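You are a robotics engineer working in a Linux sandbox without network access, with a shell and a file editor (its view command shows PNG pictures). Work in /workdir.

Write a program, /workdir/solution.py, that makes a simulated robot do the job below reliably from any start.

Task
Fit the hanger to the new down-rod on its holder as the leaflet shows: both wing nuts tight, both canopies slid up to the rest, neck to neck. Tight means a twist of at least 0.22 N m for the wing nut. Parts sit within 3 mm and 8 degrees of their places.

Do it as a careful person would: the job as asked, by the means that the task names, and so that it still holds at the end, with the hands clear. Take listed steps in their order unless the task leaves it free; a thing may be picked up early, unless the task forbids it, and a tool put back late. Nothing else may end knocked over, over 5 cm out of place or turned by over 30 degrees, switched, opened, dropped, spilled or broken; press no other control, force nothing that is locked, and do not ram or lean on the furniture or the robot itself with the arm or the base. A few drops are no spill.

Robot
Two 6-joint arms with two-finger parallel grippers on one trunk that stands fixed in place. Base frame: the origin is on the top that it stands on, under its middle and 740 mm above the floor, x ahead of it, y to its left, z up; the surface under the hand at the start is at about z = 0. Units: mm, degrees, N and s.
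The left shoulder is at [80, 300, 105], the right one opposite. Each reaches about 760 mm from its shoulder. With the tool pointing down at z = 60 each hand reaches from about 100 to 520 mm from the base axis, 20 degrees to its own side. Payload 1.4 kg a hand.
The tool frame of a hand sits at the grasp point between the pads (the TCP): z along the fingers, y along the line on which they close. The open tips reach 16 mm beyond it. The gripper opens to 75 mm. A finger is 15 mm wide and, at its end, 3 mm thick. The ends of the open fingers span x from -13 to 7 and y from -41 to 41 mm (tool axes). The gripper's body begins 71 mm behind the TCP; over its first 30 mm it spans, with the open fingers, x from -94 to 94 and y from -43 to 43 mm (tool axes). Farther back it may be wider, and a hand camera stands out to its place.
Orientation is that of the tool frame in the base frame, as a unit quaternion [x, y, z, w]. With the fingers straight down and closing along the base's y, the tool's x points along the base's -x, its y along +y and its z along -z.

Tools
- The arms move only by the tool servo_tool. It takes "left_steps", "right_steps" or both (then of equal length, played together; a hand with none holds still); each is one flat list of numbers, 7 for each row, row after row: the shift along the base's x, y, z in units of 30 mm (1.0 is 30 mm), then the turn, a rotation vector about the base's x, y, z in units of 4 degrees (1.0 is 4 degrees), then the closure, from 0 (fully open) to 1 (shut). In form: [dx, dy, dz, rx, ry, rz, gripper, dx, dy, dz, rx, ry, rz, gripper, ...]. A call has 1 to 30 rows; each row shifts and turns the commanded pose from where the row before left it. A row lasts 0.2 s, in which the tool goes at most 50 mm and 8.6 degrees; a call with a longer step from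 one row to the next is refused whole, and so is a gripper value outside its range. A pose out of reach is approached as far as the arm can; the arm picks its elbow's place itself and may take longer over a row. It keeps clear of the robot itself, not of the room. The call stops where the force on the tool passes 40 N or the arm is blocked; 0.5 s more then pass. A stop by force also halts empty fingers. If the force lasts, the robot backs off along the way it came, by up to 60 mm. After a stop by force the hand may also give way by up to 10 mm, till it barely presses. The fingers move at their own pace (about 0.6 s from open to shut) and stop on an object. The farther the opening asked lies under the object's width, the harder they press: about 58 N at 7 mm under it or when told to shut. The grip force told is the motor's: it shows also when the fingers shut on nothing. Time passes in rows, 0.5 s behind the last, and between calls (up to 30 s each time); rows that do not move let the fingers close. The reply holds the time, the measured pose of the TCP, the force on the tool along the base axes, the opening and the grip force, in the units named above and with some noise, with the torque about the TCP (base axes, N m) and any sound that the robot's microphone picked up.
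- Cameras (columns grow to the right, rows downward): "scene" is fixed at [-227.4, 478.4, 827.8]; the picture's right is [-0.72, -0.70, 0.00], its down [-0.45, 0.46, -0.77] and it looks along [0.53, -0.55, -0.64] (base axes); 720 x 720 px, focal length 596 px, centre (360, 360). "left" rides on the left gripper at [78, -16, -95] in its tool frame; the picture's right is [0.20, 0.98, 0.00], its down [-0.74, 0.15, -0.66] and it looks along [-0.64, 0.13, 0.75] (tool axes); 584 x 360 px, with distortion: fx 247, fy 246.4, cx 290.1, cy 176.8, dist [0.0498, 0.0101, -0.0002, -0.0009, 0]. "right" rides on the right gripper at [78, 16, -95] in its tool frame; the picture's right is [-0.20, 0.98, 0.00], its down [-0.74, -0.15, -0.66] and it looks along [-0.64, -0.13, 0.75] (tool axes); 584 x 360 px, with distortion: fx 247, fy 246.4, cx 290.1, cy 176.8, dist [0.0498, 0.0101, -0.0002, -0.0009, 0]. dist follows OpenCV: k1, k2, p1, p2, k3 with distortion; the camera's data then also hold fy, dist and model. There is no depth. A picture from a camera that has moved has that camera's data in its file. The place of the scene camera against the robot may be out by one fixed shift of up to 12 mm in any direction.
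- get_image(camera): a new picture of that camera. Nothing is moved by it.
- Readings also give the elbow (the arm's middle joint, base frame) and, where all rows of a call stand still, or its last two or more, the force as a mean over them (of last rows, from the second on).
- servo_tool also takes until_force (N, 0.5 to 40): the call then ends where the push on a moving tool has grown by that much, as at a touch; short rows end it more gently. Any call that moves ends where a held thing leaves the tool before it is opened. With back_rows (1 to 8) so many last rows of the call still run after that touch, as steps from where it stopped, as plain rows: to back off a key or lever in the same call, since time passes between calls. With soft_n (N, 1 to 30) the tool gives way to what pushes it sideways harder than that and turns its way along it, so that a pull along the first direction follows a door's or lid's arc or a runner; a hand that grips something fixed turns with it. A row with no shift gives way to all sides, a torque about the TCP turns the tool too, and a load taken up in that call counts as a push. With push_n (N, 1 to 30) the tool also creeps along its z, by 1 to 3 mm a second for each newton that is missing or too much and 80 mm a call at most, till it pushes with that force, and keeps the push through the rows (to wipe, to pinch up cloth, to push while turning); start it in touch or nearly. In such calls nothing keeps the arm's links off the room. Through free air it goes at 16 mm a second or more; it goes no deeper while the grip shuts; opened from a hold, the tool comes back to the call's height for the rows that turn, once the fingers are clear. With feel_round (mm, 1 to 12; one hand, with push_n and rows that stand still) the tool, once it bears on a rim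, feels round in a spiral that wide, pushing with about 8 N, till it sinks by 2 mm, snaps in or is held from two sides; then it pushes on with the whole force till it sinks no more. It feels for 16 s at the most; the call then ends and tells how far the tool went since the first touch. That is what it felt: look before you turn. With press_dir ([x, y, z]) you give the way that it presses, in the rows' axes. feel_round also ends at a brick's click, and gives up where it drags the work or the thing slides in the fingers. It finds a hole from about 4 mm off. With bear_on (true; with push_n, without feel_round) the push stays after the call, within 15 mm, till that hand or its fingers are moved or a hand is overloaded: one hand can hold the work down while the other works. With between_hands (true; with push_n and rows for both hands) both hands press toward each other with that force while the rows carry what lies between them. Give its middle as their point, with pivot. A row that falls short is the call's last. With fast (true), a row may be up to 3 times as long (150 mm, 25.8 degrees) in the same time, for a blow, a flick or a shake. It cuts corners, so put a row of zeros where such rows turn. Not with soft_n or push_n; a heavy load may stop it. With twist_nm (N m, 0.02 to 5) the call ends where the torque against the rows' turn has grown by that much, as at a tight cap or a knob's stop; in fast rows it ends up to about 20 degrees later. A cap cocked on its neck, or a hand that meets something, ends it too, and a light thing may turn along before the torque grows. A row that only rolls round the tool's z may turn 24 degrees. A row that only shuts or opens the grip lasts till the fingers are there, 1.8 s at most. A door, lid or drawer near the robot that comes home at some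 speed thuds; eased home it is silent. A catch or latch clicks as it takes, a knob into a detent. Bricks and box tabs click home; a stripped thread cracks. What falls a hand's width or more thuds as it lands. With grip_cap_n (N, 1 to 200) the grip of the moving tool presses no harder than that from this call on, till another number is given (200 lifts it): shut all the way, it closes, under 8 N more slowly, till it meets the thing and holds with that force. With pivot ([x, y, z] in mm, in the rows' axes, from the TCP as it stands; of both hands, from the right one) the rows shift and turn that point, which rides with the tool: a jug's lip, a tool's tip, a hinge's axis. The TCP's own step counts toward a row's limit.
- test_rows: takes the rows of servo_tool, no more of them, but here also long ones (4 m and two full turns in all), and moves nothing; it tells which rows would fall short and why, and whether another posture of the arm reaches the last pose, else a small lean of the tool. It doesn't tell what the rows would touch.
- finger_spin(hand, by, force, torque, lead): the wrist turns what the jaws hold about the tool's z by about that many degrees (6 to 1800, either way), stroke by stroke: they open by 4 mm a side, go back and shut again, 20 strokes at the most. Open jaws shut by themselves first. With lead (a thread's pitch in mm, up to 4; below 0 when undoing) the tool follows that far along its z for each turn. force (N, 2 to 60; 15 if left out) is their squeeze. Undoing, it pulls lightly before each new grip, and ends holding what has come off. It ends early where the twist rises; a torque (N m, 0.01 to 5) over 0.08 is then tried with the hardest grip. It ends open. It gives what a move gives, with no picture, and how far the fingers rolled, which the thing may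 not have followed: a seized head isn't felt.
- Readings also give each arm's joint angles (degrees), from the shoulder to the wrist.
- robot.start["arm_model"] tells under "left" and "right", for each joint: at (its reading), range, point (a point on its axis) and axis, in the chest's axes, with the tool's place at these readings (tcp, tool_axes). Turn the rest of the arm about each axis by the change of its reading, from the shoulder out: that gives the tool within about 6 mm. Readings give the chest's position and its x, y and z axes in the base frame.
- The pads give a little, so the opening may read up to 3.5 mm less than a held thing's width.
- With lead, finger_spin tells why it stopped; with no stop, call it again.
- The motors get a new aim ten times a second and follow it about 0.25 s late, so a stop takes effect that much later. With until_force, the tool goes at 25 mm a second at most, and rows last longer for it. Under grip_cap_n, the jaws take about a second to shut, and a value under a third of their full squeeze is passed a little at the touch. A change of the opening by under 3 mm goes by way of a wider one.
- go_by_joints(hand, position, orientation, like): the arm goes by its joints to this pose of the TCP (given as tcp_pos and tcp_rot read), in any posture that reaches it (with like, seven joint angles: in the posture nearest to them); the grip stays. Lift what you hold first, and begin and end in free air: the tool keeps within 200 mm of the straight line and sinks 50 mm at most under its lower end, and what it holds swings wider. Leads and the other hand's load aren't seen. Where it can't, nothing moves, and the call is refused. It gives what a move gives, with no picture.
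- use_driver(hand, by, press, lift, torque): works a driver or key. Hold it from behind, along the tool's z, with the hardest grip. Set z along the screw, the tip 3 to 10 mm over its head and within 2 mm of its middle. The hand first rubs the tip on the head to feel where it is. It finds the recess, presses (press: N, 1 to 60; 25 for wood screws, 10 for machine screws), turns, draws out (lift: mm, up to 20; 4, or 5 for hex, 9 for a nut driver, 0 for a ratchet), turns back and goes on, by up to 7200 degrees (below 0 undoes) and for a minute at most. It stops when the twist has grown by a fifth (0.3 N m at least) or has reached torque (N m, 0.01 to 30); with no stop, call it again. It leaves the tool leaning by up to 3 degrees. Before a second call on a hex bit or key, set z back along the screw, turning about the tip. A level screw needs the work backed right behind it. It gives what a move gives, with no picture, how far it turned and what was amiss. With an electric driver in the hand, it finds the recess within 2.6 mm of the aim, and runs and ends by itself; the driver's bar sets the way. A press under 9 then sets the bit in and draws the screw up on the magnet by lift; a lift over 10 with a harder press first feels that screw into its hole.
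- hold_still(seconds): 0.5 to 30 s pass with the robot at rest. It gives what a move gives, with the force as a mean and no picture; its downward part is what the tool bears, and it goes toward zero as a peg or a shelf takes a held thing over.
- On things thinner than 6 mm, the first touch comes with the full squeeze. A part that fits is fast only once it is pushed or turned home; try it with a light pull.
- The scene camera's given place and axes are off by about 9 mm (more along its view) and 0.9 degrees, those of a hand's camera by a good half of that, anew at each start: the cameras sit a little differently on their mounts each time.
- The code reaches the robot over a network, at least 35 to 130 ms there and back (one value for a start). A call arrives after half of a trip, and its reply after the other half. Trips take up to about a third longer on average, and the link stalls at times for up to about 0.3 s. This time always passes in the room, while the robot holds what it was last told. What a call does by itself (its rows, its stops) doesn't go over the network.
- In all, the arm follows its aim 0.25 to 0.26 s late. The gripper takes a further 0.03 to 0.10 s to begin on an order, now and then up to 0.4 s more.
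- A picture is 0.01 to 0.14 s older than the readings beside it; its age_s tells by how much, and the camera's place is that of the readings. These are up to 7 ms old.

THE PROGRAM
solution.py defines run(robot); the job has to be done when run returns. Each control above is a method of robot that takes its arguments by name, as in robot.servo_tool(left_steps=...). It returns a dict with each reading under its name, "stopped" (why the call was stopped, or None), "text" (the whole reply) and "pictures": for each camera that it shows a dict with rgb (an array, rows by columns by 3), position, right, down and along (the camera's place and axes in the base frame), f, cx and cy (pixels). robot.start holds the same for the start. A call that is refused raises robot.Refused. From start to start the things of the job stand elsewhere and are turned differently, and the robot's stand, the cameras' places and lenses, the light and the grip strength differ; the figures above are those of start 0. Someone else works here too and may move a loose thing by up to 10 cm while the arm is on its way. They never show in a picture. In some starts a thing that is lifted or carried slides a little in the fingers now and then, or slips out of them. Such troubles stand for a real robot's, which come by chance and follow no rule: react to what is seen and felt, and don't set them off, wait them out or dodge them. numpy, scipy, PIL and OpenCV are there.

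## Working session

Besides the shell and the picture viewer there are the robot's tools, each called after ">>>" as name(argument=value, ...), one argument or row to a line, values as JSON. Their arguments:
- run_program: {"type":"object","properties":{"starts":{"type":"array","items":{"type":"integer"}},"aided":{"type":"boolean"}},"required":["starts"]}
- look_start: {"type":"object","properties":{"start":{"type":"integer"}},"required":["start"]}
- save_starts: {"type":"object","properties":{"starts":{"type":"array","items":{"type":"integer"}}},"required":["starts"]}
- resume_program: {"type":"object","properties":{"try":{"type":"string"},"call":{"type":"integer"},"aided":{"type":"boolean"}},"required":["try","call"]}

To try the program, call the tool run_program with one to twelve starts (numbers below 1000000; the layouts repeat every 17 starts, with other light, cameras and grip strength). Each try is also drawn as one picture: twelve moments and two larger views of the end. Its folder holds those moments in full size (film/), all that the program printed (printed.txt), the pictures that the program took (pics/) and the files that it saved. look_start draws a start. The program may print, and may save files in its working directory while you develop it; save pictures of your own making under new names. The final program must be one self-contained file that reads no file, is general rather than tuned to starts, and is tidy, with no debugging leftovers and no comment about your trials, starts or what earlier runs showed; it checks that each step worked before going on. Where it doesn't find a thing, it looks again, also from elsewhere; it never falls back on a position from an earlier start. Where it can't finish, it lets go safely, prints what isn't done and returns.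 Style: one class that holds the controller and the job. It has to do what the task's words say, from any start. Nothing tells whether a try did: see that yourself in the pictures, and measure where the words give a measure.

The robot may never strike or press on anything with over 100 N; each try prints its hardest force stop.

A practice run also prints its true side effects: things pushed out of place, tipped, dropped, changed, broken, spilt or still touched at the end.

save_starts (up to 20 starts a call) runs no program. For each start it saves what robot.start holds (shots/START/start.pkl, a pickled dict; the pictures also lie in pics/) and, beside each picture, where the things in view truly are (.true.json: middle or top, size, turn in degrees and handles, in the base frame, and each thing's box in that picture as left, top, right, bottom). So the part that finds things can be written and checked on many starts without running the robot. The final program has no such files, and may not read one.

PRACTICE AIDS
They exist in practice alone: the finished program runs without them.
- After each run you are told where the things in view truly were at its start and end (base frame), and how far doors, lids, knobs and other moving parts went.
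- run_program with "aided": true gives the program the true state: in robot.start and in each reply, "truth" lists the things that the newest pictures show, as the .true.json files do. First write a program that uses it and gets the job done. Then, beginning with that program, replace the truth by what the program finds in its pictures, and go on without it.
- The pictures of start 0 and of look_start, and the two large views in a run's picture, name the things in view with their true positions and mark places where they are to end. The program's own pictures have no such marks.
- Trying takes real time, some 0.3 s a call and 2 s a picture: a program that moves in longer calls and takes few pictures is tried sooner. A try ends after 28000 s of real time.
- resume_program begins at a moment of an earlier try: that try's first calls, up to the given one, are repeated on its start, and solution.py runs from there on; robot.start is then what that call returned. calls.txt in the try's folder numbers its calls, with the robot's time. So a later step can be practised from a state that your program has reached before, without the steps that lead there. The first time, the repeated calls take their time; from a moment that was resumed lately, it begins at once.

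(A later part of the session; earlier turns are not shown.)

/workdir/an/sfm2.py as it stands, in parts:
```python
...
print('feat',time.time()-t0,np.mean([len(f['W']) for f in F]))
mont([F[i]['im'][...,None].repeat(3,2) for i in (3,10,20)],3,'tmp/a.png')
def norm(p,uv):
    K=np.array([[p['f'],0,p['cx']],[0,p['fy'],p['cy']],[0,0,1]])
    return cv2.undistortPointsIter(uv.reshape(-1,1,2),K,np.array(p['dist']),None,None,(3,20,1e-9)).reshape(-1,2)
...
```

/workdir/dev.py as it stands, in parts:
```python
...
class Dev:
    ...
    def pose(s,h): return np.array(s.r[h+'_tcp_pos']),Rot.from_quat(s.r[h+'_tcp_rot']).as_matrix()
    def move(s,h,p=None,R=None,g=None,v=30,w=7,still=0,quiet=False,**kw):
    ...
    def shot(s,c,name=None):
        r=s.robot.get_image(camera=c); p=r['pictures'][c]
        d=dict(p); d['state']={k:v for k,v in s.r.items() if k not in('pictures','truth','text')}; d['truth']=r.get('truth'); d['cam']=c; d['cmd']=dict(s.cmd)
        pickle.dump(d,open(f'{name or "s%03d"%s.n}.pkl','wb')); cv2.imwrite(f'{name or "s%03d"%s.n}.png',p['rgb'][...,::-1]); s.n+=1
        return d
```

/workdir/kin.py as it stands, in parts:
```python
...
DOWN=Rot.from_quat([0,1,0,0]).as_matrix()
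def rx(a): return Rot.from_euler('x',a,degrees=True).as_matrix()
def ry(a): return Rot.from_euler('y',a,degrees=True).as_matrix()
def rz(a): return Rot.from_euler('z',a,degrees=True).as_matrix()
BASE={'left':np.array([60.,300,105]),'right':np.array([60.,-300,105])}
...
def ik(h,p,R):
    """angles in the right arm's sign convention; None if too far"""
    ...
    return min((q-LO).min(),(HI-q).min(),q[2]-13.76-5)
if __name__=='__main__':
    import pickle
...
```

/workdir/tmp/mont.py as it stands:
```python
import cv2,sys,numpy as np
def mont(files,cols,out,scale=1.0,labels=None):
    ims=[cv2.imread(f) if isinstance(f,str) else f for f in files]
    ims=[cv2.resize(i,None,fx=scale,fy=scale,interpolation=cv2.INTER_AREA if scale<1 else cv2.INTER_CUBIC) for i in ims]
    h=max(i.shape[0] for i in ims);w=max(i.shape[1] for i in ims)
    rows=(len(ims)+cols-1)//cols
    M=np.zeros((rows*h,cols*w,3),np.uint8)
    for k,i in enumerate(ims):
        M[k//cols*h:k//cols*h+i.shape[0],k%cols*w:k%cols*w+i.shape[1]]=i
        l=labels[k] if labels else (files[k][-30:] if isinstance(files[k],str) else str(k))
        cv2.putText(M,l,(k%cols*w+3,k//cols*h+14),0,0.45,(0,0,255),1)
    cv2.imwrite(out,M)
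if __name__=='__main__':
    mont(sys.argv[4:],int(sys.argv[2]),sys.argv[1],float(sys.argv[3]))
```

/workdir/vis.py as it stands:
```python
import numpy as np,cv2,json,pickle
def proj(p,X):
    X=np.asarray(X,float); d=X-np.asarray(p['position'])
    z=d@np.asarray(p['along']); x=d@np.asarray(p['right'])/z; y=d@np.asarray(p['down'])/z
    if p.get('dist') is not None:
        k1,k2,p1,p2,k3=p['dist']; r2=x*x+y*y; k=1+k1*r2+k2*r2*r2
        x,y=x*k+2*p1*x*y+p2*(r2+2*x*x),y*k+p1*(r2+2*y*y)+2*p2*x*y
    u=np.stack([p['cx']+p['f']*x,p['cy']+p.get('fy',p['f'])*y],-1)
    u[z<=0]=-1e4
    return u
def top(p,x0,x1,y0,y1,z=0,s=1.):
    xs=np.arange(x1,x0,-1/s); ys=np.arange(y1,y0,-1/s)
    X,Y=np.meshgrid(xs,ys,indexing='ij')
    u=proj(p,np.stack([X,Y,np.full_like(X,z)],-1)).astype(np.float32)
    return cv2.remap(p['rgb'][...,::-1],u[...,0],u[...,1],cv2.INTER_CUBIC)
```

```bash
cd /workdir; cat > an/sfm4.py <<'E'
import os; os.environ['OMP_NUM_THREADS']='1'; os.environ['OPENBLAS_NUM_THREADS']='1'
import sys; sys.path.insert(0,'/workdir'); sys.path.insert(0,'/workdir/tmp')
from vis import *; from kin import *
import glob,time
from scipy.optimize import least_squares
np.set_printoptions(linewidth=200,suppress=True,precision=2)
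run=sys.argv[1]
P=[pickle.load(open(f,'rb')) for f in sorted(glob.glob(f'runs/{run}/s*.pkl'))]
P=[p for p in P if p['cam']!='scene']
B=pickle.load(open(f'an/ba_{run}.pkl','rb'))
def T(R=np.eye(3),t=(0,0,0)):
    M=np.eye(4);M[:3,:3]=R;M[:3,3]=t;return M
def E(v): return T(Rot.from_rotvec(np.radians(v[3:])).as_matrix(),v[:3])
def frames(h,q):
    A=T(rz(q[0]),BASE[h]); Bb=A@T(ry(q[1]),(20,0,0)); C=Bb@T(ry(q[2]),(0,0,264)); D=C@T(ry(q[3]),(-60,0,245)); Ee=D@T(rx(q[4]-90),(0,0,73.6)); F=Ee@T(rz(q[5])); G=F@T(t=(44,0,166.7))
    return A,Bb,C,D,Ee,F,G
def grav(h,q):
    fr=frames(h,q); ax=[fr[0][:3,2],fr[1][:3,1],fr[2][:3,1],fr[3][:3,1],fr[4][:3,0],fr[5][:3,2]]
    ms=[(1,1.4,(0,0,130)),(2,1.0,(-55,0,125)),(3,0.45,(-20,0,60)),(4,0.4,(0,0,35)),(5,0.7,(10,0,80))]
    return np.array([sum(m*9.81e-3*np.cross((fr[k]@np.r_[c,1])[:3]-fr[j][:3,3],[0,0,-1])@ax[j] for k,m,c in ms if k>=j) for j in range(6)])
for h in ('left','right'):
    idx=[i for i,p in enumerate(P) if p['cam']==h and np.sum((B['cam']==i)&(B['e']<1))>50]
    Ms=[]
    for i in idx:
        s=P[i]['state']; Ms.append(np.linalg.inv(T(Rot.from_quat(s[h+'_tcp_rot']).as_matrix(),s[h+'_tcp_pos']))@T(B['R0'][i],B['C0'][i]))
    Ms=np.array(Ms); M=T(Rot.from_matrix(Ms[:,:3,:3]).mean().as_matrix(),np.median(Ms[:,:3,3],0))
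    Q=[]
    for i in idx:
        t=T(B['R0'][i],B['C0'][i])@np.linalg.inv(M); Q.append(ik(h,t[:3,3],t[:3,:3]))
    Q=np.array(Q); G=np.array([grav(h,q) for q in Q]); dirn=np.sign(np.diff(Q,axis=0,prepend=Q[:1]))
    def model(x,mode):
        out=[]
        for q,g,dn in zip(Q,G,dirn):
            qq=q+x[13:19]
            if 'g' in mode: qq=qq+x[19:25]*g
            if 'b' in mode: qq=qq+x[25:31]*dn
            if 's' in mode: qq=qq+x[31:37]*(q-Q.mean(0))/57.3
            t=T(t=(300,150,0))@E(x[:6])@T(t=(-300,-150,0))@frames(h,qq)[-1]@M@E(x[7:13]); t[:3,3]*=1+x[6]/100; out.append(t)
        return np.array(out)
    def res(x,mode):
        t=model(x,mode); return np.c_[t[:,:3,3]-B['C'][idx],np.degrees(Rot.from_matrix(t[:,:3,:3]@B['R'][idx].transpose(0,2,1)).as_rotvec())]
    pri=np.r_[[20]*3,[5]*3,5,[5]*3,[.6]*3,[3]*6,[1]*6,[.5]*6,[2]*6]
    for mode in ('','g','gb','gs'):
        f=least_squares(lambda x:np.r_[(res(x,mode)/[.7,.7,.7,.2,.2,.2]).ravel(),x/pri],np.zeros(37),loss='soft_l1',max_nfev=8)
        x=f.x; print(h,len(idx),mode,'rms',1.48*np.median(np.abs(res(x,mode)),0),'\n   world',x[:7],'mount',x[7:13],'off',x[13:19],'g',x[19:25],'b',x[25:31] if 'b' in mode else x[31:37])
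E
time (python3 an/sfm4.py 005_start30 > tmp/o1 & python3 an/sfm4.py 005_start13; wait; cat tmp/o1)
```

```text
left 61  rms [2.23 1.04 1.44 0.22 0.15 0.2 ] 
   world [-0.46  1.35 -0.2  -0.11 -1.72 -2.98  1.17] mount [-2.43 -1.15 -1.44  0.04  0.29  0.03] off [ 1.31 -0.15  0.69  0.53  0.11 -5.77] g [0. 0. 0. 0. 0. 0.] b [0. 0. 0. 0. 0. 0.]
left 61 g rms [1.97 1.11 1.05 0.19 0.18 0.19] 
   world [-0.38  1.29 -0.08 -0.06 -1.72 -2.94  1.24] mount [-2.47 -1.01 -1.38  0.1   0.31  0.12] off [ 1.35 -0.73 -0.04  0.27  0.21 -5.77] g [0.   0.07 0.18 0.44 0.14 0.06] b [0. 0. 0. 0. 0. 0.]
left 61 gb rms [2.01 1.12 1.13 0.17 0.18 0.15] 
   world [-0.36  1.24 -0.07 -0.1  -1.78 -2.86  1.37] mount [-2.48 -1.06 -1.4   0.12  0.28  0.13] off [ 1.26 -0.75  0.    0.3   0.15 -5.78] g [-0.    0.07  0.17  0.32  0.08  0.03] b [-0.03 -0.06 -0.1  -0.14 -0.09 -0.09]
left 61 gs rms [1.94 0.98 1.05 0.2  0.23 0.16] 
   world [-0.34  1.19 -0.11 -0.05 -1.71 -2.79  1.64] mount [-2.5  -0.94 -1.26  0.11  0.34  0.16] off [ 1.15 -0.25 -0.01  0.07  0.25 -5.82] g [ 0.   -0.04  0.25  0.29  0.09  0.03] b [-0.14  0.33 -0.81 -0.78 -0.32 -0.14]
right 18  rms [0.87 0.8  1.15 0.32 0.13 0.44] 
   world [ 0.16  0.3  -0.03 -0.22  0.51 -1.09 -0.62] mount [0.   0.43 0.24 0.2  0.27 0.41] off [-1.02  0.19  0.33  0.06 -2.14  0.09] g [0. 0. 0. 0. 0. 0.] b [0. 0. 0. 0. 0. 0.]
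right 18 g rms [0.83 0.76 0.91 0.3  0.15 0.43] 
   world [ 0.27  0.43 -0.01 -0.41  0.36 -1.   -0.65] mount [-0.04  0.61  0.31  0.21  0.18  0.35] off [-1.21 -0.09 -0.05 -0.21 -2.5   0.02] g [0.   0.01 0.14 0.08 0.24 0.05] b [0. 0. 0. 0. 0. 0.]
right 18 gb rms [1.22 1.03 1.1  0.26 0.22 0.14] 
   world [ 0.05  0.18  0.02 -0.05  0.61 -1.02 -0.32] mount [0.08 0.24 0.12 0.21 0.28 0.59] off [-0.6   0.02 -0.03  0.03 -1.73  0.41] g [-0.    0.03  0.05  0.15  0.09  0.01] b [-0.14  0.04  0.07  0.08 -0.08 -0.21]
right 18 gs rms [0.48 0.89 0.68 0.27 0.22 0.19] 
   world [ 0.77  1.18 -0.02 -0.68 -0.23 -0.67 -0.55] mount [-0.11  1.04  0.3   0.22  0.01  0.32] off [-1.55 -0.11 -0.04 -0.44 -3.25  0.02] g [-0.   -0.    0.23  0.3   0.29  0.  ] b [-0.26  0.29  0.33  0.39 -0.48 -0.39]
left 61  rms [1.46 0.75 1.09 0.2  0.17 0.15] 
   world [-0.9   1.08  0.18 -1.14 -1.72 -1.93  1.56] mount [-2.76 -0.63 -1.64 -0.22 -0.28  0.41] off [ 0.11  0.18 -0.19  1.12  0.17 -5.68] g [0. 0. 0. 0. 0. 0.] b [0. 0. 0. 0. 0. 0.]
left 61 g rms [10.68  3.37  1.4   0.69  0.24  0.16] 
   world [ 0.01 -0.03  0.06 -0.68 -0.14  0.45  0.05] mount [-0.22 -0.01 -0.1   0.17  0.56 -0.89] off [ 0.34 -0.13 -0.03  0.23  0.72 -1.53] g [-0.   -0.02 -0.12  0.13 -0.02 -0.  ] b [0. 0. 0. 0. 0. 0.]
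left 61 gb rms [10.3   3.28  1.6   0.63  0.26  0.18] 
   world [ 0.01 -0.03  0.05 -0.66 -0.12  0.46  0.06] mount [-0.22 -0.01 -0.09  0.17  0.54 -0.89] off [ 0.36 -0.11 -0.03  0.21  0.73 -1.51] g [ 0.   -0.02 -0.12  0.13 -0.02 -0.  ] b [-0.04  0.09  0.04 -0.1   0.11 -0.02]
left 61 gs rms [10.59  3.32  1.44  0.69  0.26  0.15] 
   world [ 0.01 -0.03  0.06 -0.67 -0.13  0.45  0.06] mount [-0.22 -0.01 -0.1   0.17  0.56 -0.89] off [ 0.34 -0.12 -0.03  0.22  0.72 -1.53] g [ 0.   -0.03 -0.11  0.13 -0.02 -0.  ] b [-0.04  0.09 -0.05 -0.05  0.01  0.  ]
right 19  rms [1.5  1.25 1.46 0.33 0.31 0.35] 
   world [ 0.09  0.07 -0.1  -0.27  0.24 -0.58 -0.74] mount [0.41 0.58 0.76 0.36 0.28 0.2 ] off [-0.94  1.05  0.43 -0.07 -1.61  0.75] g [0. 0. 0. 0. 0. 0.] b [0. 0. 0. 0. 0. 0.]
right 19 g rms [0.6  0.66 0.47 0.12 0.13 0.27] 
   world [ 0.57  0.3  -1.25 -0.97 -1.73 -0.26  0.49] mount [ 1.96 -0.17 10.83  0.1   0.04 -0.14] off [-2.24  0.33  1.24  1.4  -3.96  0.16] g [ 0.    0.02 -0.11  0.22  1.05  0.38] b [0. 0. 0. 0. 0. 0.]
right 19 gb rms [1.08 1.22 1.28 0.23 0.13 0.48] 
   world [ 0.25  0.19 -0.08 -0.64 -0.14 -0.4  -0.77] mount [ 0.67  1.02  1.29  0.33  0.45 -0.24] off [-1.49  0.61  0.12 -0.35 -2.4   0.68] g [ 0.    0.02  0.18 -0.23  0.28  0.04] b [ 0.11 -0.05 -0.1  -0.01 -0.08 -0.05]
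right 19 gs rms [0.68 0.67 0.43 0.09 0.1  0.16] 
   world [ 0.81  0.89 -0.65 -0.96 -1.75 -0.49  1.1 ] mount [ 2.04  0.13 10.6   0.09  0.11 -0.15] off [-2.12 -0.13  1.9   0.86 -3.94  0.09] g [ 0.    0.06 -0.1   0.29  0.37 -0.08] b [-0.16 -0.88 -0.67 -0.24 -0.84 -0.35]
real	0m39.198s
user	1m15.299s
sys	0m0.830s
```

```bash
cd /workdir; cat > an/ortho.py <<'E'
import os; os.environ['OMP_NUM_THREADS']='1'; os.environ['OPENBLAS_NUM_THREADS']='1'
import sys; sys.path.insert(0,'/workdir'); sys.path.insert(0,'/workdir/tmp')
from vis import *; from kin import *; from mont import mont
import glob
run='005_start13'
P=[pickle.load(open(f,'rb')) for f in sorted(glob.glob(f'runs/{run}/s*.pkl'))]
P=[p for p in P if p['cam']!='scene']
B=pickle.load(open(f'an/ba_{run}.pkl','rb'))
n=np.array([-2.82e-2,-9.5e-3,1]);n/=np.linalg.norm(n)
G=rz(1.9)@Rot.align_vectors([[0,0,1]],[n])[0].as_matrix(); o=np.array([300,200,300*2.82e-2+200*9.5e-3-13.4])
for i,p in enumerate(P):
    R=G@B['R'][i]; p['position']=G@(B['C'][i]-o)+[300,200,0]; p['right'],p['down'],p['along']=R.T
    p['ok']=np.sum((B['cam']==i)&(B['e']<1))>50
pickle.dump(P,open('an/P13.pkl','wb'))
def med(box,z,s,PP):
    A=[]
    for p in PP:
        m=np.full((360,584),255,np.uint8); poly=np.array([[215,125],[245,125],[210,290],[335,270],[345,145],[380,145],[500,300],[500,360],[80,360],[85,250]])
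        if p['cam']=='right': poly[:,0]=584-poly[:,0]
        cv2.fillPoly(m,[poly],0)
        q=dict(p); q['rgb']=np.where(m[...,None]>0,np.maximum(p['rgb'],1),0).astype(np.uint8)
        t=top(q,*box,z,s).astype(np.float32); t[cv2.erode(t.min(2),np.ones((5,5)))<1]=np.nan; A.append(t)
    im=np.nan_to_num(np.nanmedian(A,0)).astype(np.uint8)
    for x in range(int(box[0]//50+1)*50,box[1],50):
        cv2.line(im,(0,int((box[1]-x)*s)),(12,int((box[1]-x)*s)),(0,255,255)); cv2.putText(im,str(x),(14,int((box[1]-x)*s)+4),0,.4,(0,255,255))
    for y in range(int(box[2]//50+1)*50,box[3],50):
        cv2.line(im,(int((box[3]-y)*s),0),(int((box[3]-y)*s),12),(0,255,255)); cv2.putText(im,str(y),(int((box[3]-y)*s)-10,24),0,.4,(0,255,255))
    return im
if __name__=='__main__':
    PP=[p for p in P if p['ok']][::2]
    a=med((230,580,-380,620),6,1.5,PP); b=med((390,500,60,400),42,3,PP)
    cv2.imwrite('tmp/a.png',np.vstack([a,np.pad(b,((0,0),(0,a.shape[1]-b.shape[1]),(0,0)))]))
E
python3 an/ortho.py 2>&1 | grep -v -i warn
```

```text
  u=proj(p,np.stack([X,Y,np.full_like(X,z)],-1)).astype(np.float32)
  im=np.nan_to_num(np.nanmedian(A,0)).astype(np.uint8)
```

View /workdir/tmp/a.png

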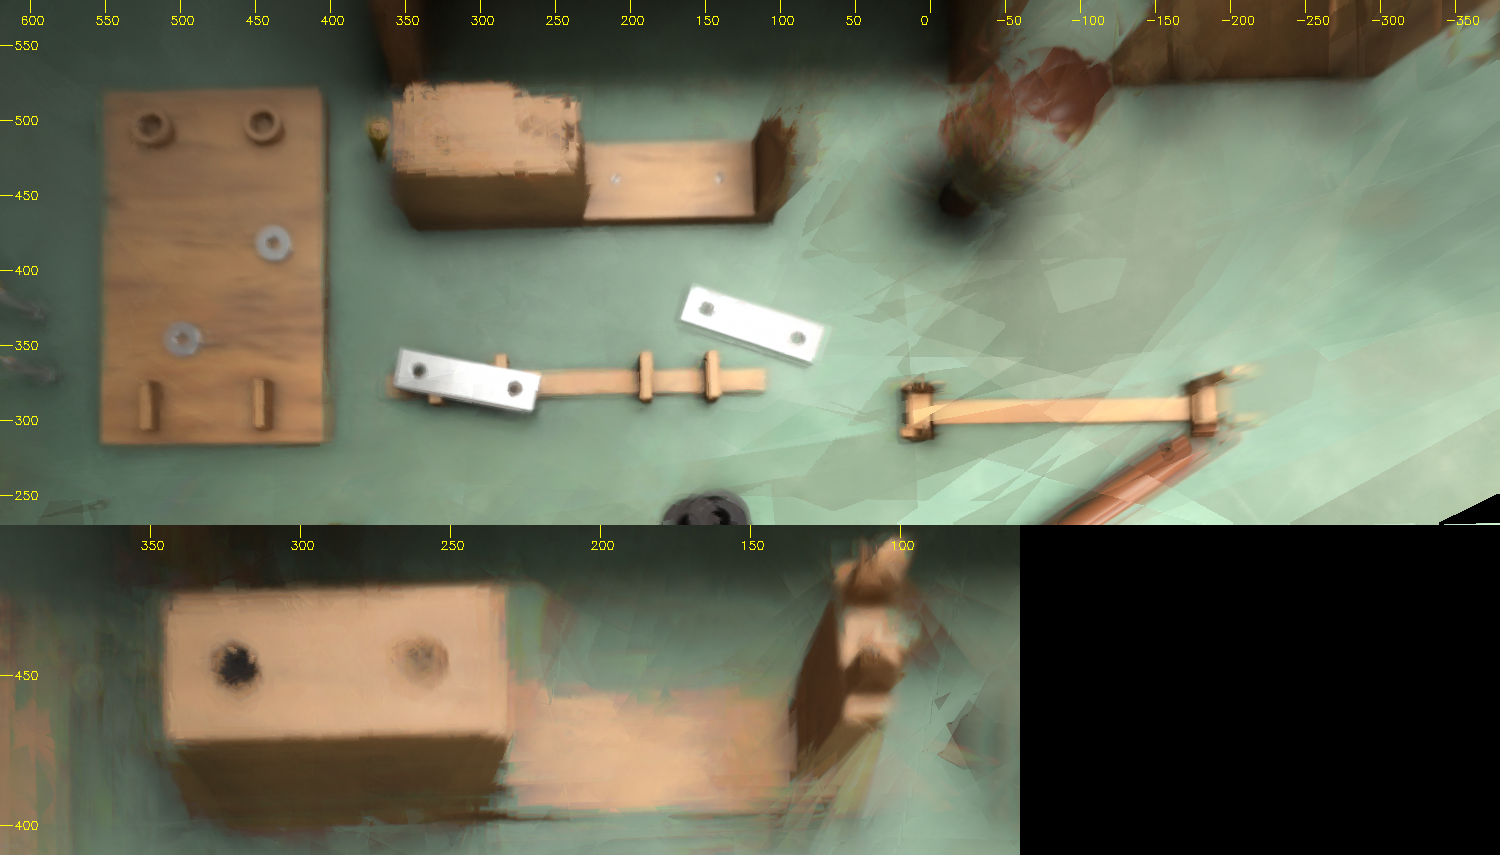

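```bash
cd /workdir
cat > solution.py <<'E'
import sys; sys.path.insert(0,'/workdir')
from dev import *
def run(robot):
    D=Dev(robot)
    def ori(h,p,yaw,tilt,side=0):
        b=np.degrees(np.arctan2(p[1]-BASE[h][1],p[0]-60)); return rz(b)@ry(-tilt)@rx(side)@rz(yaw)@DOWN
    def go(h,p,yaw,tilt,side=0,name=None,g=None,shot=True):
        R=ori(h,p,yaw,tilt,side)
        if D.move(h,p,R,quiet=True,still=4,g=g) is None: return False
        if shot: D.shot(h,name)
        return True
    h='left'
    go(h,[250,450,130],0,5)
    # finger openings over bare mat
    for g in (0,.2,.4,.6,.8,1,0): go(h,[230,250,80],0,0,g=g)
    # step response
    log=[]
    for ax in range(3):
        for d in [1]*12+[-1]*20+[1]*8:
            p=D.cmd[h][0].copy(); p[ax]+=d; D.move(h,p,quiet=True); log.append((D.cmd[h],D.pose(h),D.r[h+'_contact_force']))
    for k in range(4):
        p=D.cmd[h][0]+[20*(-1)**k,20*(-1)**k,10*(-1)**k]; D.move(h,p,quiet=True); log.append((D.cmd[h],D.pose(h),0))
        for j in range(4): D.r=robot.hold_still(seconds=0.5); log.append((D.cmd[h],D.pose(h),0))
    pickle.dump(log,open('steps.pk','wb'))
    go(h,[330,330,130],0,5,shot=False)
    for p,yaw,tilt in (([455,322,85],0,12),([455,260,85],0,12),([470,290,80],50,15),([470,290,80],-50,15),([440,290,85],-85,5),([440,290,85],85,5),([450,200,100],0,15),([455,130,100],0,15),([455,130,100],-60,15),([440,140,100],50,15),([400,110,85],0,10),([380,110,85],-25,0)):
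        go(h,p,yaw,tilt)
    for p,yaw,tilt in (([330,160,60],0,0),([330,290,60],0,0),([330,440,55],0,0),([370,480,45],0,0),([345,590,75],0,0),([345,590,75],60,0),([330,575,75],-60,0),([225,385,50],0,0),([225,385,50],70,0),([230,160,50],0,0),([200,175,60],-40,30)):
        go(h,p,yaw,tilt)
    go(h,[300,300,150],0,15)
    h='right'
    for g in (0,.2,.4,.6,.8,1,0): go(h,[250,-320,90],0,0,g=g)
    for p,yaw,tilt in (([330,-180,70],0,0),([330,-10,70],0,10),([290,-170,60],30,0),([130,60,60],0,0),([300,-100,130],0,10),([420,-40,115],0,20),([380,-80,90],0,10),([380,-70,70],0,40),([400,-200,120],0,10),([430,-220,130],-20,20),([420,-260,150],30,25),([540,-215,200],0,45)):
        go(h,p,yaw,tilt)
    go(h,[350,-200,170],0,20,shot=False)
    # look at the other gripper
    D.move('right',[280,-70,100],DOWN,quiet=True)
    D.move('left',[280,200,120],rz(-90)@ry(-35)@DOWN,quiet=True)
    D.move('left',[280,120,130],rz(-90)@ry(-35)@DOWN,quiet=True,still=3)
    for k,(yaw,g) in enumerate(((0,0),(0,1),(90,1),(90,0),(45,.6),(140,0))):
        D.move('right',[280,-70,100],rz(yaw)@DOWN,g=g,quiet=True,still=4); D.shot('left','grip%d'%k)
    D.shot('scene')
E
```

```text
(no output)
```

>>> run_program(
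  starts=[13,47],
)

```text
start 13: the program ran to its end; ended at 290 s after 260 calls; force stops 0; side effects: none; picture: runs/006_start13/film.png
truly, at the start (base frame, mm): hanger bolt middle [335.0, 592.0, 21.0], turned -154.0 degrees; hanger bolt middle [379.0, 600.0, 21.0], turned 4.0 degrees; hanger strap middle [322.0, 300.0, 14.0], turned -102.0 degrees; new down-rod middle [193.0, -51.0, 9.0], turned -57.0 degrees; rubber reel middle [226.0, 141.0, 9.0], turned 158.0 degrees; hanger strap middle [363.0, 108.0, 2.0], turned -110.0 degrees; wide washer middle [355.0, 493.0, 9.0], turned -122.0 degrees; wide washer middle [420.0, 432.0, 9.0], turned -58.0 degrees; new canopy middle [449.0, -34.0, 26.0], turned 78.0 degrees; new canopy middle [607.0, -209.0, 26.0], turned -9.0 degrees; wing nut middle [214.0, 378.0, 9.0], turned -146.0 degrees; wing nut middle [174.0, 432.0, 9.0], turned -78.0 degrees; yellow test lead middle [287.0, 700.0, 3.0]; yellow plug middle [399.0, 642.0, 7.0], turned -90.0 degrees; yellow plug middle [399.0, 758.0, 7.0], turned -90.0 degrees; black plug middle [399.0, 817.0, 7.0], turned -90.0 degrees
truly, at the end (base frame, mm): hanger bolt middle [335.0, 592.0, 21.0], turned -154.0 degrees; hanger bolt middle [379.0, 600.0, 21.0], turned 4.0 degrees; hanger strap middle [322.0, 300.0, 14.0], turned -102.0 degrees; new down-rod middle [193.0, -51.0, 9.0], turned -57.0 degrees; rubber reel middle [226.0, 141.0, 9.0], turned 158.0 degrees; hanger strap middle [363.0, 108.0, 2.0], turned -110.0 degrees; wide washer middle [355.0, 493.0, 9.0], turned -122.0 degrees; wide washer middle [420.0, 432.0, 9.0], turned -58.0 degrees; new canopy middle [449.0, -34.0, 26.0], turned 78.0 degrees; new canopy middle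 [607.0, -209.0, 26.0], turned -9.0 degrees; wing nut middle [214.0, 378.0, 9.0], turned -146.0 degrees; wing nut middle [174.0, 432.0, 9.0], turned -78.0 degrees; hanger leaflet middle [609.0, 149.0, 214.0], turned -91.0 degrees

start 47: the program ran to its end; ended at 289 s after 260 calls; force stops 0; side effects: none; picture: runs/006_start47/film.png
truly, at the start (base frame, mm): hanger bolt middle [335.0, 592.0, 21.0], turned -154.0 degrees; hanger bolt middle [379.0, 600.0, 21.0], turned 4.0 degrees; hanger strap middle [322.0, 300.0, 14.0], turned -102.0 degrees; new down-rod middle [193.0, -51.0, 9.0], turned -57.0 degrees; rubber reel middle [226.0, 141.0, 9.0], turned 158.0 degrees; hanger strap middle [363.0, 108.0, 2.0], turned -110.0 degrees; wide washer middle [355.0, 493.0, 9.0], turned -122.0 degrees; wide washer middle [420.0, 432.0, 9.0], turned -58.0 degrees; new canopy middle [449.0, -34.0, 26.0], turned 78.0 degrees; new canopy middle [607.0, -209.0, 26.0], turned -9.0 degrees; wing nut middle [214.0, 378.0, 9.0], turned -146.0 degrees; wing nut middle [174.0, 432.0, 9.0], turned -78.0 degrees; yellow test lead middle [287.0, 700.0, 3.0]; yellow plug middle [399.0, 642.0, 7.0], turned -90.0 degrees; yellow plug middle [399.0, 758.0, 7.0], turned -90.0 degrees; black plug middle [399.0, 817.0, 7.0], turned -90.0 degrees
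truly, at the end (base frame, mm): hanger bolt middle [335.0, 592.0, 21.0], turned -154.0 degrees; hanger bolt middle [379.0, 600.0, 21.0], turned 4.0 degrees; hanger strap middle [322.0, 300.0, 14.0], turned -102.0 degrees; new down-rod middle [193.0, -51.0, 9.0], turned -57.0 degrees; rubber reel middle [226.0, 141.0, 9.0], turned 158.0 degrees; hanger strap middle [363.0, 108.0, 2.0], turned -110.0 degrees; wide washer middle [355.0, 493.0, 9.0], turned -122.0 degrees; wide washer middle [420.0, 432.0, 9.0], turned -58.0 degrees; new canopy middle [449.0, -34.0, 26.0], turned 78.0 degrees; new canopy middle [607.0, -209.0, 26.0], turned -9.0 degrees; wing nut middle [214.0, 378.0, 9.0], turned -146.0 degrees; wing nut middle [174.0, 432.0, 9.0], turned -78.0 degrees; hanger leaflet middle [609.0, 149.0, 214.0], turned -91.0 degrees
```

```bash
cd /workdir/runs/006_start47; cat printed.txt | head; ls *.pkl | wc -l; python3 - <<'E'
import sys; sys.path.insert(0,'/workdir/tmp'); sys.path.insert(0,'/workdir')
from mont import *
from kin import *
import pickle
np.set_printoptions(linewidth=200,suppress=True,precision=2)
mont([cv2.imread(f'grip{k}.png')[::-1,::-1][60:360,100:480] for k in range(6)],3,'/workdir/tmp/a.png',1.5)
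L=pickle.load(open('steps.pk','rb'))
for i,(c,p,F) in enumerate(L):
    if (i<120 and i%3==0) or i>=120 and i<130: print(i,c[0],p[0],'dq',ik('left',*c)-ik('left',*p),F)
E
```

```text
58
0 [231. 250.  80.] [230.5 249.5  81.3] dq [-0.01 -0.4   0.53 -0.67 -0.31 -0.31] [-3.4, 1.0, -1.5]
3 [234. 250.  80.] [232.1 249.7  80.7] dq [ 0.01 -0.1   0.15 -0.58 -0.31 -0.15] [-2.9, -0.5, -0.7]
6 [237. 250.  80.] [234.3 249.8  80. ] dq [ 0.01  0.16 -0.21 -0.37 -0.29  0.07] [-3.7, 0.7, -0.9]
9 [240. 250.  80.] [239.6 248.3  80.6] dq [ 0.23 -0.18  0.26 -0.27 -0.26  0.3 ] [-2.7, 1.1, -1.7]
12 [241. 250.  80.] [240.2 248.7  80.8] dq [ 0.14 -0.06  0.2  -0.34 -0.26  0.32] [3.5, -0.6, 1.3]
15 [238. 250.  80.] [238.6 248.8  80.8] dq [-0.02 -0.24  0.37 -0.2  -0.36  0.04] [2.2, -1.2, 2.3]
18 [235. 250.  80.] [235.7 249.4  80.3] dq [-0.16 -0.24  0.26 -0.08 -0.36 -0.2 ] [3.8, -0.9, 1.4]
21 [232. 250.  80.] [232.2 248.9  80.1] dq [ 0.06 -0.06  0.08  0.03 -0.34 -0.23] [3.6, 0.0, 0.8]
24 [229. 250.  80.] [228.9 250.   80.1] dq [-0.18  0.19 -0.1   0.07 -0.32 -0.47] [3.3, -1.4, 1.4]
27 [226. 250.  80.] [226.2 249.7  79.6] dq [-0.06  0.08 -0.13  0.21 -0.32 -0.69] [3.4, 0.5, 1.0]
30 [223. 250.  80.] [223.8 248.9  80.2] dq [ 0.1  -0.08  0.14  0.11 -0.32 -0.53] [3.7, -0.3, 0.3]
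33 [224. 250.  80.] [223.1 249.1  80. ] dq [ 0.16  0.19 -0.14  0.   -0.34 -0.47] [-2.3, 1.2, -1.9]
36 [227. 250.  80.] [226.  249.6  80.5] dq [-0.04  0.37 -0.15 -0.06 -0.32 -0.2 ] [-3.6, -0.1, -0.8]
39 [230. 250.  80.] [227.9 249.6  80.4] dq [ 0.01  0.5  -0.3  -0.15 -0.34 -0.04] [-3.1, -1.0, -1.4]
42 [230. 253.  80.] [228.6 251.4  80.6] dq [ 0.25  0.26 -0.07 -0.16 -0.23  0.65] [0.7, -1.0, 0.7]
45 [230. 256.  80.] [229.  253.4  81. ] dq [ 0.47  0.13  0.13 -0.23 -0.23  0.87] [0.3, -0.5, -1.4]
48 [230. 259.  80.] [230.  257.2  80.6] dq [ 0.2  -0.05  0.19 -0.11 -0.23  0.61] [1.5, -0.9, 0.7]
51 [230. 262.  80.] [230.  260.3  80.5] dq [ 0.18 -0.05  0.16 -0.09 -0.23  0.58] [3.1, -1.8, 1.5]
54 [230. 259.  80.] [230.1 258.5  81. ] dq [-0.02  0.01  0.22 -0.22 -0.23 -0.18] [-0.2, 0.7, -2.0]
57 [230. 256.  80.] [229.7 255.7  81. ] dq [ 0.06  0.23  0.07 -0.16 -0.21 -0.57] [-0.9, 1.0, 0.2]
60 [230. 253.  80.] [229.  253.5  80.7] dq [-0.08  0.31 -0.08 -0.2  -0.23 -0.82] [-1.0, 1.3, 0.5]
63 [230. 250.  80.] [229.  250.2  80.4] dq [-0.05  0.06  0.01 -0.26 -0.26 -0.68] [-2.7, 1.7, -1.7]
66 [230. 247.  80.] [228.9 247.2  80.5] dq [-0.04  0.08  0.01 -0.29 -0.26 -0.67] [-0.5, 2.0, -1.0]
69 [230. 244.  80.] [228.8 244.8  80. ] dq [-0.16  0.01 -0.07 -0.25 -0.28 -0.91] [-2.7, 2.1, -1.3]
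72 [230. 243.  80.] [229.  242.3  80.8] dq [ 0.13  0.12  0.07 -0.27 -0.25 -0.17] [-1.4, 0.7, 0.2]
75 [230. 246.  80.] [229.  244.7  80.3] dq [ 0.06 -0.03  0.06 -0.2  -0.38  0.35] [1.7, -1.6, 0.2]
78 [230. 249.  80.] [228.6 247.9  79.7] dq [ 0.17 -0.1  -0.05 -0.18 -0.17  0.58] [1.7, -2.9, 0.5]
81 [230. 250.  82.] [229.2 248.9  81.1] dq [ 0.09 -0.01 -0.21  0.14 -0.24  0.38] [-0.5, -0.2, -2.4]
84 [230. 250.  85.] [229.4 249.1  84.5] dq [ 0.04  0.09 -0.18  0.13 -0.23  0.33] [0.0, -0.4, -3.3]
87 [230. 250.  88.] [229.6 248.4  88. ] dq [ 0.24  0.02 -0.01  0.03 -0.23  0.31] [-0.1, 0.8, -3.1]
90 [230. 250.  91.] [229.5 248.5  90.5] dq [ 0.22  0.14 -0.2   0.21 -0.21  0.39] [0.0, -0.5, -2.6]
93 [230. 250.  90.] [230.1 248.   91.4] dq [ 0.32  0.03  0.32 -0.21 -0.21  0.38] [1.2, 0.1, 1.9]
96 [230. 250.  87.] [228.1 248.8  89.3] dq [ 0.21  0.22  0.31 -0.73 -0.26  0.38] [1.2, 0.7, 1.5]
99 [230. 250.  84.] [229.3 249.6  85.6] dq [-0.11  0.11  0.27 -0.45 -0.24  0.29] [0.3, -0.5, 2.1]
102 [230. 250.  81.] [228.2 249.1  83.9] dq [ 0.21  0.24  0.44 -0.89 -0.15  0.39] [1.0, -0.9, 2.1]
105 [230. 250.  78.] [228.4 249.8  80.1] dq [-0.02  0.22  0.27 -0.7  -0.15  0.38] [0.4, -1.5, 2.0]
108 [230. 250.  75.] [229.  249.3  76.6] dq [-0.02  0.17  0.22 -0.47 -0.24  0.39] [-0.7, 0.0, 1.8]
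111 [230. 250.  72.] [228.8 248.5  73.2] dq [ 0.34  0.01  0.23 -0.45 -0.15  0.4 ] [0.5, -0.1, 1.6]
114 [230. 250.  75.] [229.6 248.4  74.1] dq [ 0.22 -0.02 -0.18  0.24 -0.23  0.4 ] [-0.2, 0.1, -2.7]
117 [230. 250.  78.] [229.2 248.7  76.3] dq [ 0.16 -0.06 -0.36  0.34 -0.24  0.34] [0.0, -0.1, -2.3]
120 [250. 270.  90.] [249.6 269.3  90.9] dq [-0.1   0.73 -0.31  0.26 -0.08  1.12] 0
121 [250. 270.  90.] [248.1 270.8  91.3] dq [-0.28  0.71 -0.27 -0.21 -0.11  0.24] 0
122 [250. 270.  90.] [248.2 270.8  91.4] dq [-0.29  0.69 -0.23 -0.23 -0.11  0.23] 0
123 [250. 270.  90.] [248.3 270.8  91.4] dq [-0.21  0.66 -0.21 -0.22  0.01  0.31] 0
124 [250. 270.  90.] [248.3 270.8  91.4] dq [-0.21  0.77 -0.28 -0.15  0.01  0.31] 0
125 [230. 250.  80.] [226.5 253.3  82.1] dq [-0.46  0.4   0.04 -1.11 -0.2  -1.79] 0
126 [230. 250.  80.] [227.1 252.6  81.2] dq [-0.41  0.53 -0.21 -0.65 -0.16 -1.16] 0
127 [230. 250.  80.] [227.1 252.6  81.2] dq [-0.41  0.53 -0.21 -0.65 -0.16 -1.16] 0
128 [230. 250.  80.] [227.  252.6  81.2] dq [-0.42  0.44 -0.16 -0.72 -0.17 -1.16] 0
129 [230. 250.  80.] [227.  252.6  81.2] dq [-0.42  0.44 -0.16 -0.72 -0.17 -1.16] 0
```

View /workdir/tmp/a.png

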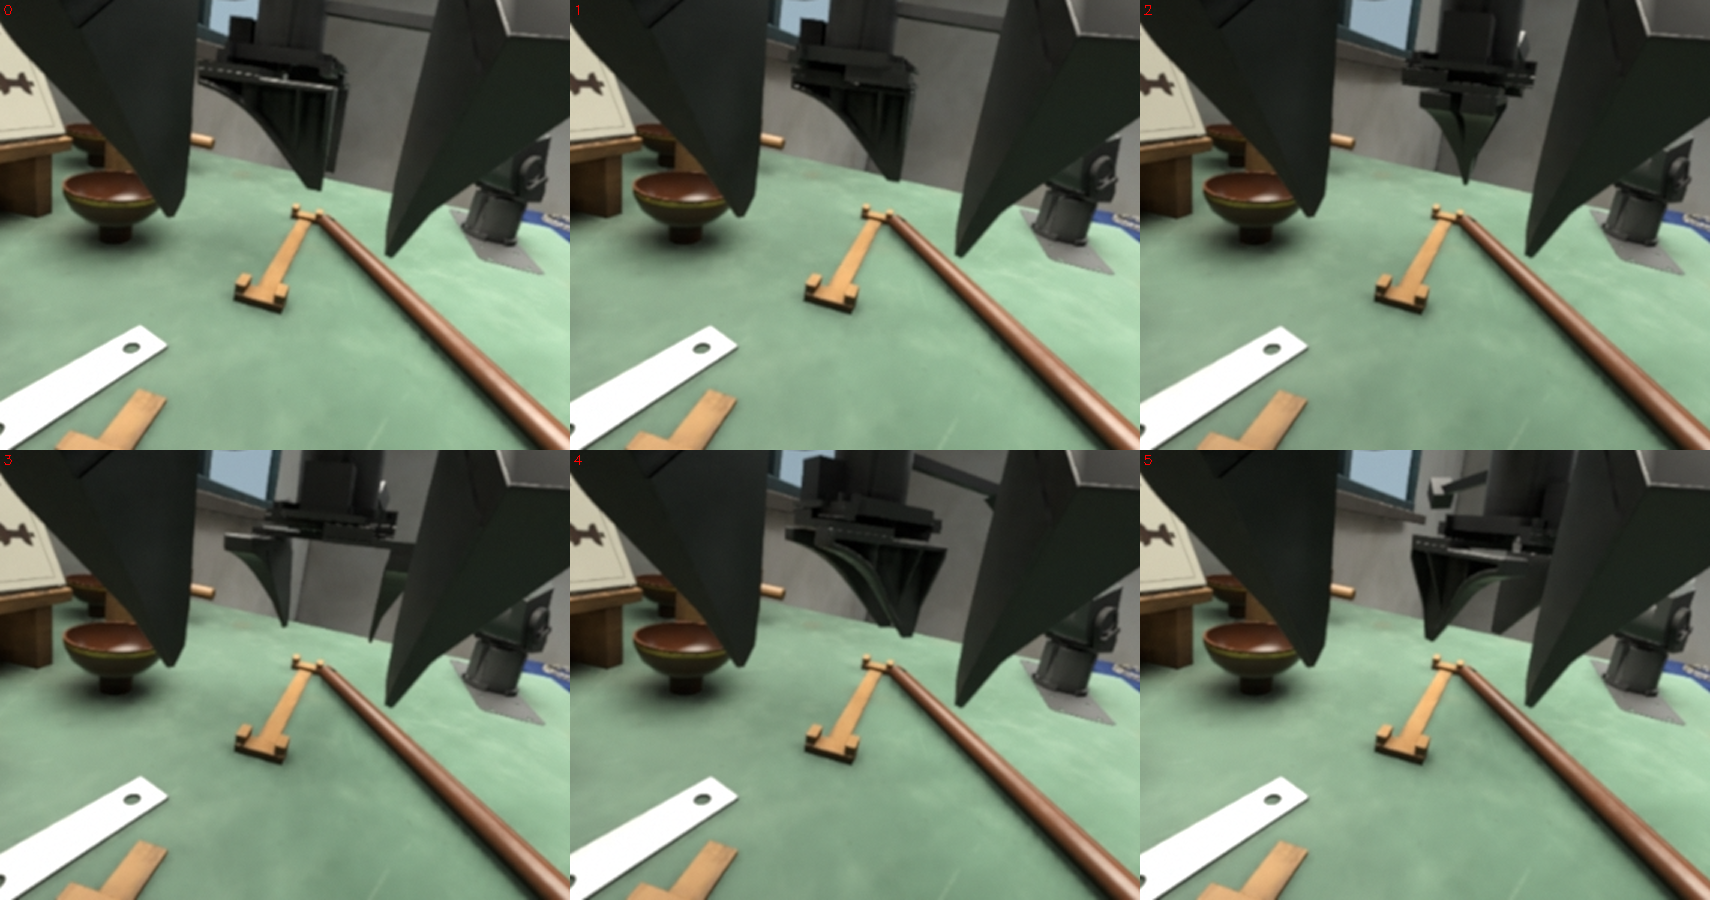

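```bash
cd /workdir; cat > tmp/plot.py <<'E'
import cv2,numpy as np
def plot(series,w=500,h=200,title=''):
    im=np.full((h,w,3),255,np.uint8); a=np.concatenate([np.asarray(s,float) for s in series]); lo,hi=a.min(),a.max()+1e-9
    for s,c in zip(series,((255,0,0),(0,0,255),(0,150,0),(0,150,200),(150,0,150),(0,0,0))):
        s=np.asarray(s,float); pts=np.c_[np.linspace(5,w-5,len(s)),h-8-(s-lo)/(hi-lo)*(h-26)].astype(np.int32); cv2.polylines(im,[pts],False,c,1,cv2.LINE_AA)
    cv2.putText(im,f'{title} {lo:.2f}..{hi:.2f}',(30,13),0,.45,(0,0,0)); return im
E
python3 - <<'E'
import sys; sys.path.insert(0,'/workdir/tmp'); sys.path.insert(0,'/workdir')
from mont import *; from plot import *
from kin import *
import pickle
L=pickle.load(open('runs/006_start47/steps.pk','rb'))[:120]; L2=pickle.load(open('runs/006_start13/steps.pk','rb'))[:120]
c=np.array([ik('left',*l[0]) for l in L]); p=np.array([ik('left',*l[1]) for l in L]); p2=np.array([ik('left',*l[1]) for l in L2])
mont([plot([c[:,j],p[:,j],p2[:,j]],title='J%d'%(j+1)) for j in range(6)],3,'tmp/a.png')
E
```

```text
(no output)
```

View /workdir/tmp/a.png

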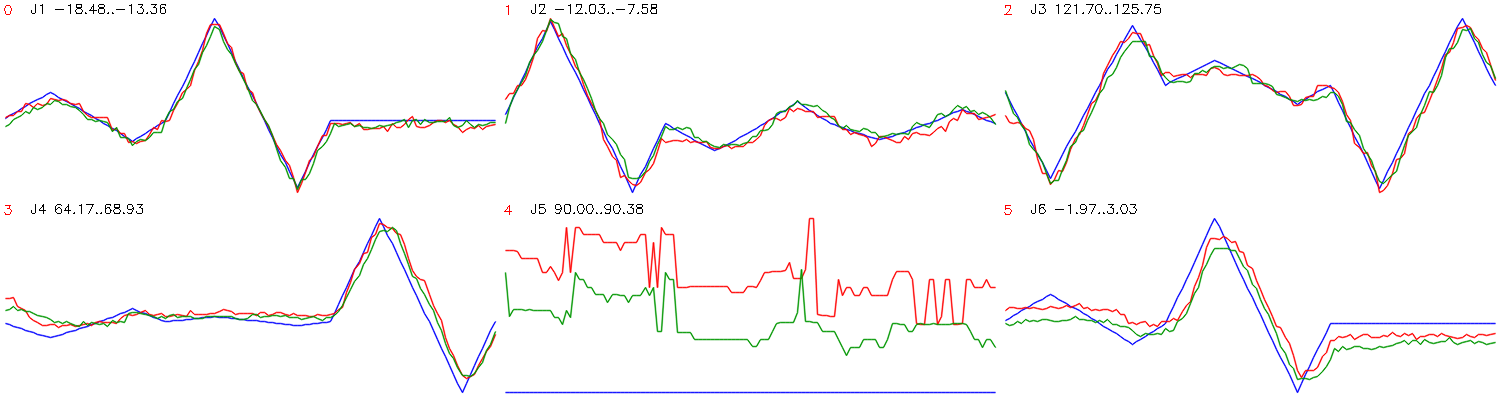

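```bash
cd /workdir; cat > solution.py <<'E'
import sys; sys.path.insert(0,'/workdir')
from dev import *
np.set_printoptions(linewidth=200,suppress=True,precision=2)
def run(robot):
    D=Dev(robot); h='right'; rng=np.random.default_rng(0)
    R=ry(-10)@DOWN; p0=np.array([440,-300,120.])
    D.move(h,p0,R,still=3)
    def raw(rows,**kw):
        D.r=robot.servo_tool(right_steps=[float(x) for r in rows for x in list(np.array(r[:3])/30)+list(np.array(r[3:6] if len(r)>3 else [0,0,0])/4)+[0]],**kw); return D.pose(h)[0]
    a=np.array([raw([[0,0,0]]) for i in range(12)])-p0; print('zero rows',a.T)
    a=np.array([raw([[0,0,0]]*5) for i in range(8)])-p0; print('5 zero rows',a.T)
    a=np.array([raw([[0.01,0,0]]) for i in range(12)])-p0; print('tiny rows',a.T)
    a=np.array([raw([[0,0.2,0]]) for i in range(20)])-p0; print('0.2 y rows',a.T)
    a=np.array([raw([[-0.2,0,0]]) for i in range(20)])-p0; print('-0.2 x rows',a.T)
    for gain in (0.5,1.0):
        E=[]
        for t in range(4):
            goal=p0+rng.uniform(-15,15,3); p=raw([(goal-D.pose(h)[0])/3]*3+[[0,0,0]]); e=[np.linalg.norm(goal-p)]
            for i in range(8): p=raw([(goal-p)*gain]); e.append(np.linalg.norm(goal-p))
            E.append(e)
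        print('gain',gain,np.array(E))
    a=[]
    for i in range(10):
        raw([[0,0,3]]*5); a.append(raw([[0,0,-1.5]]*10+[[0,0,0]]*2))
    print('repeat down',(np.array(a)-np.mean(a,0)).T)
    print(D.r['text'])
E
```

```text
(no output)
```

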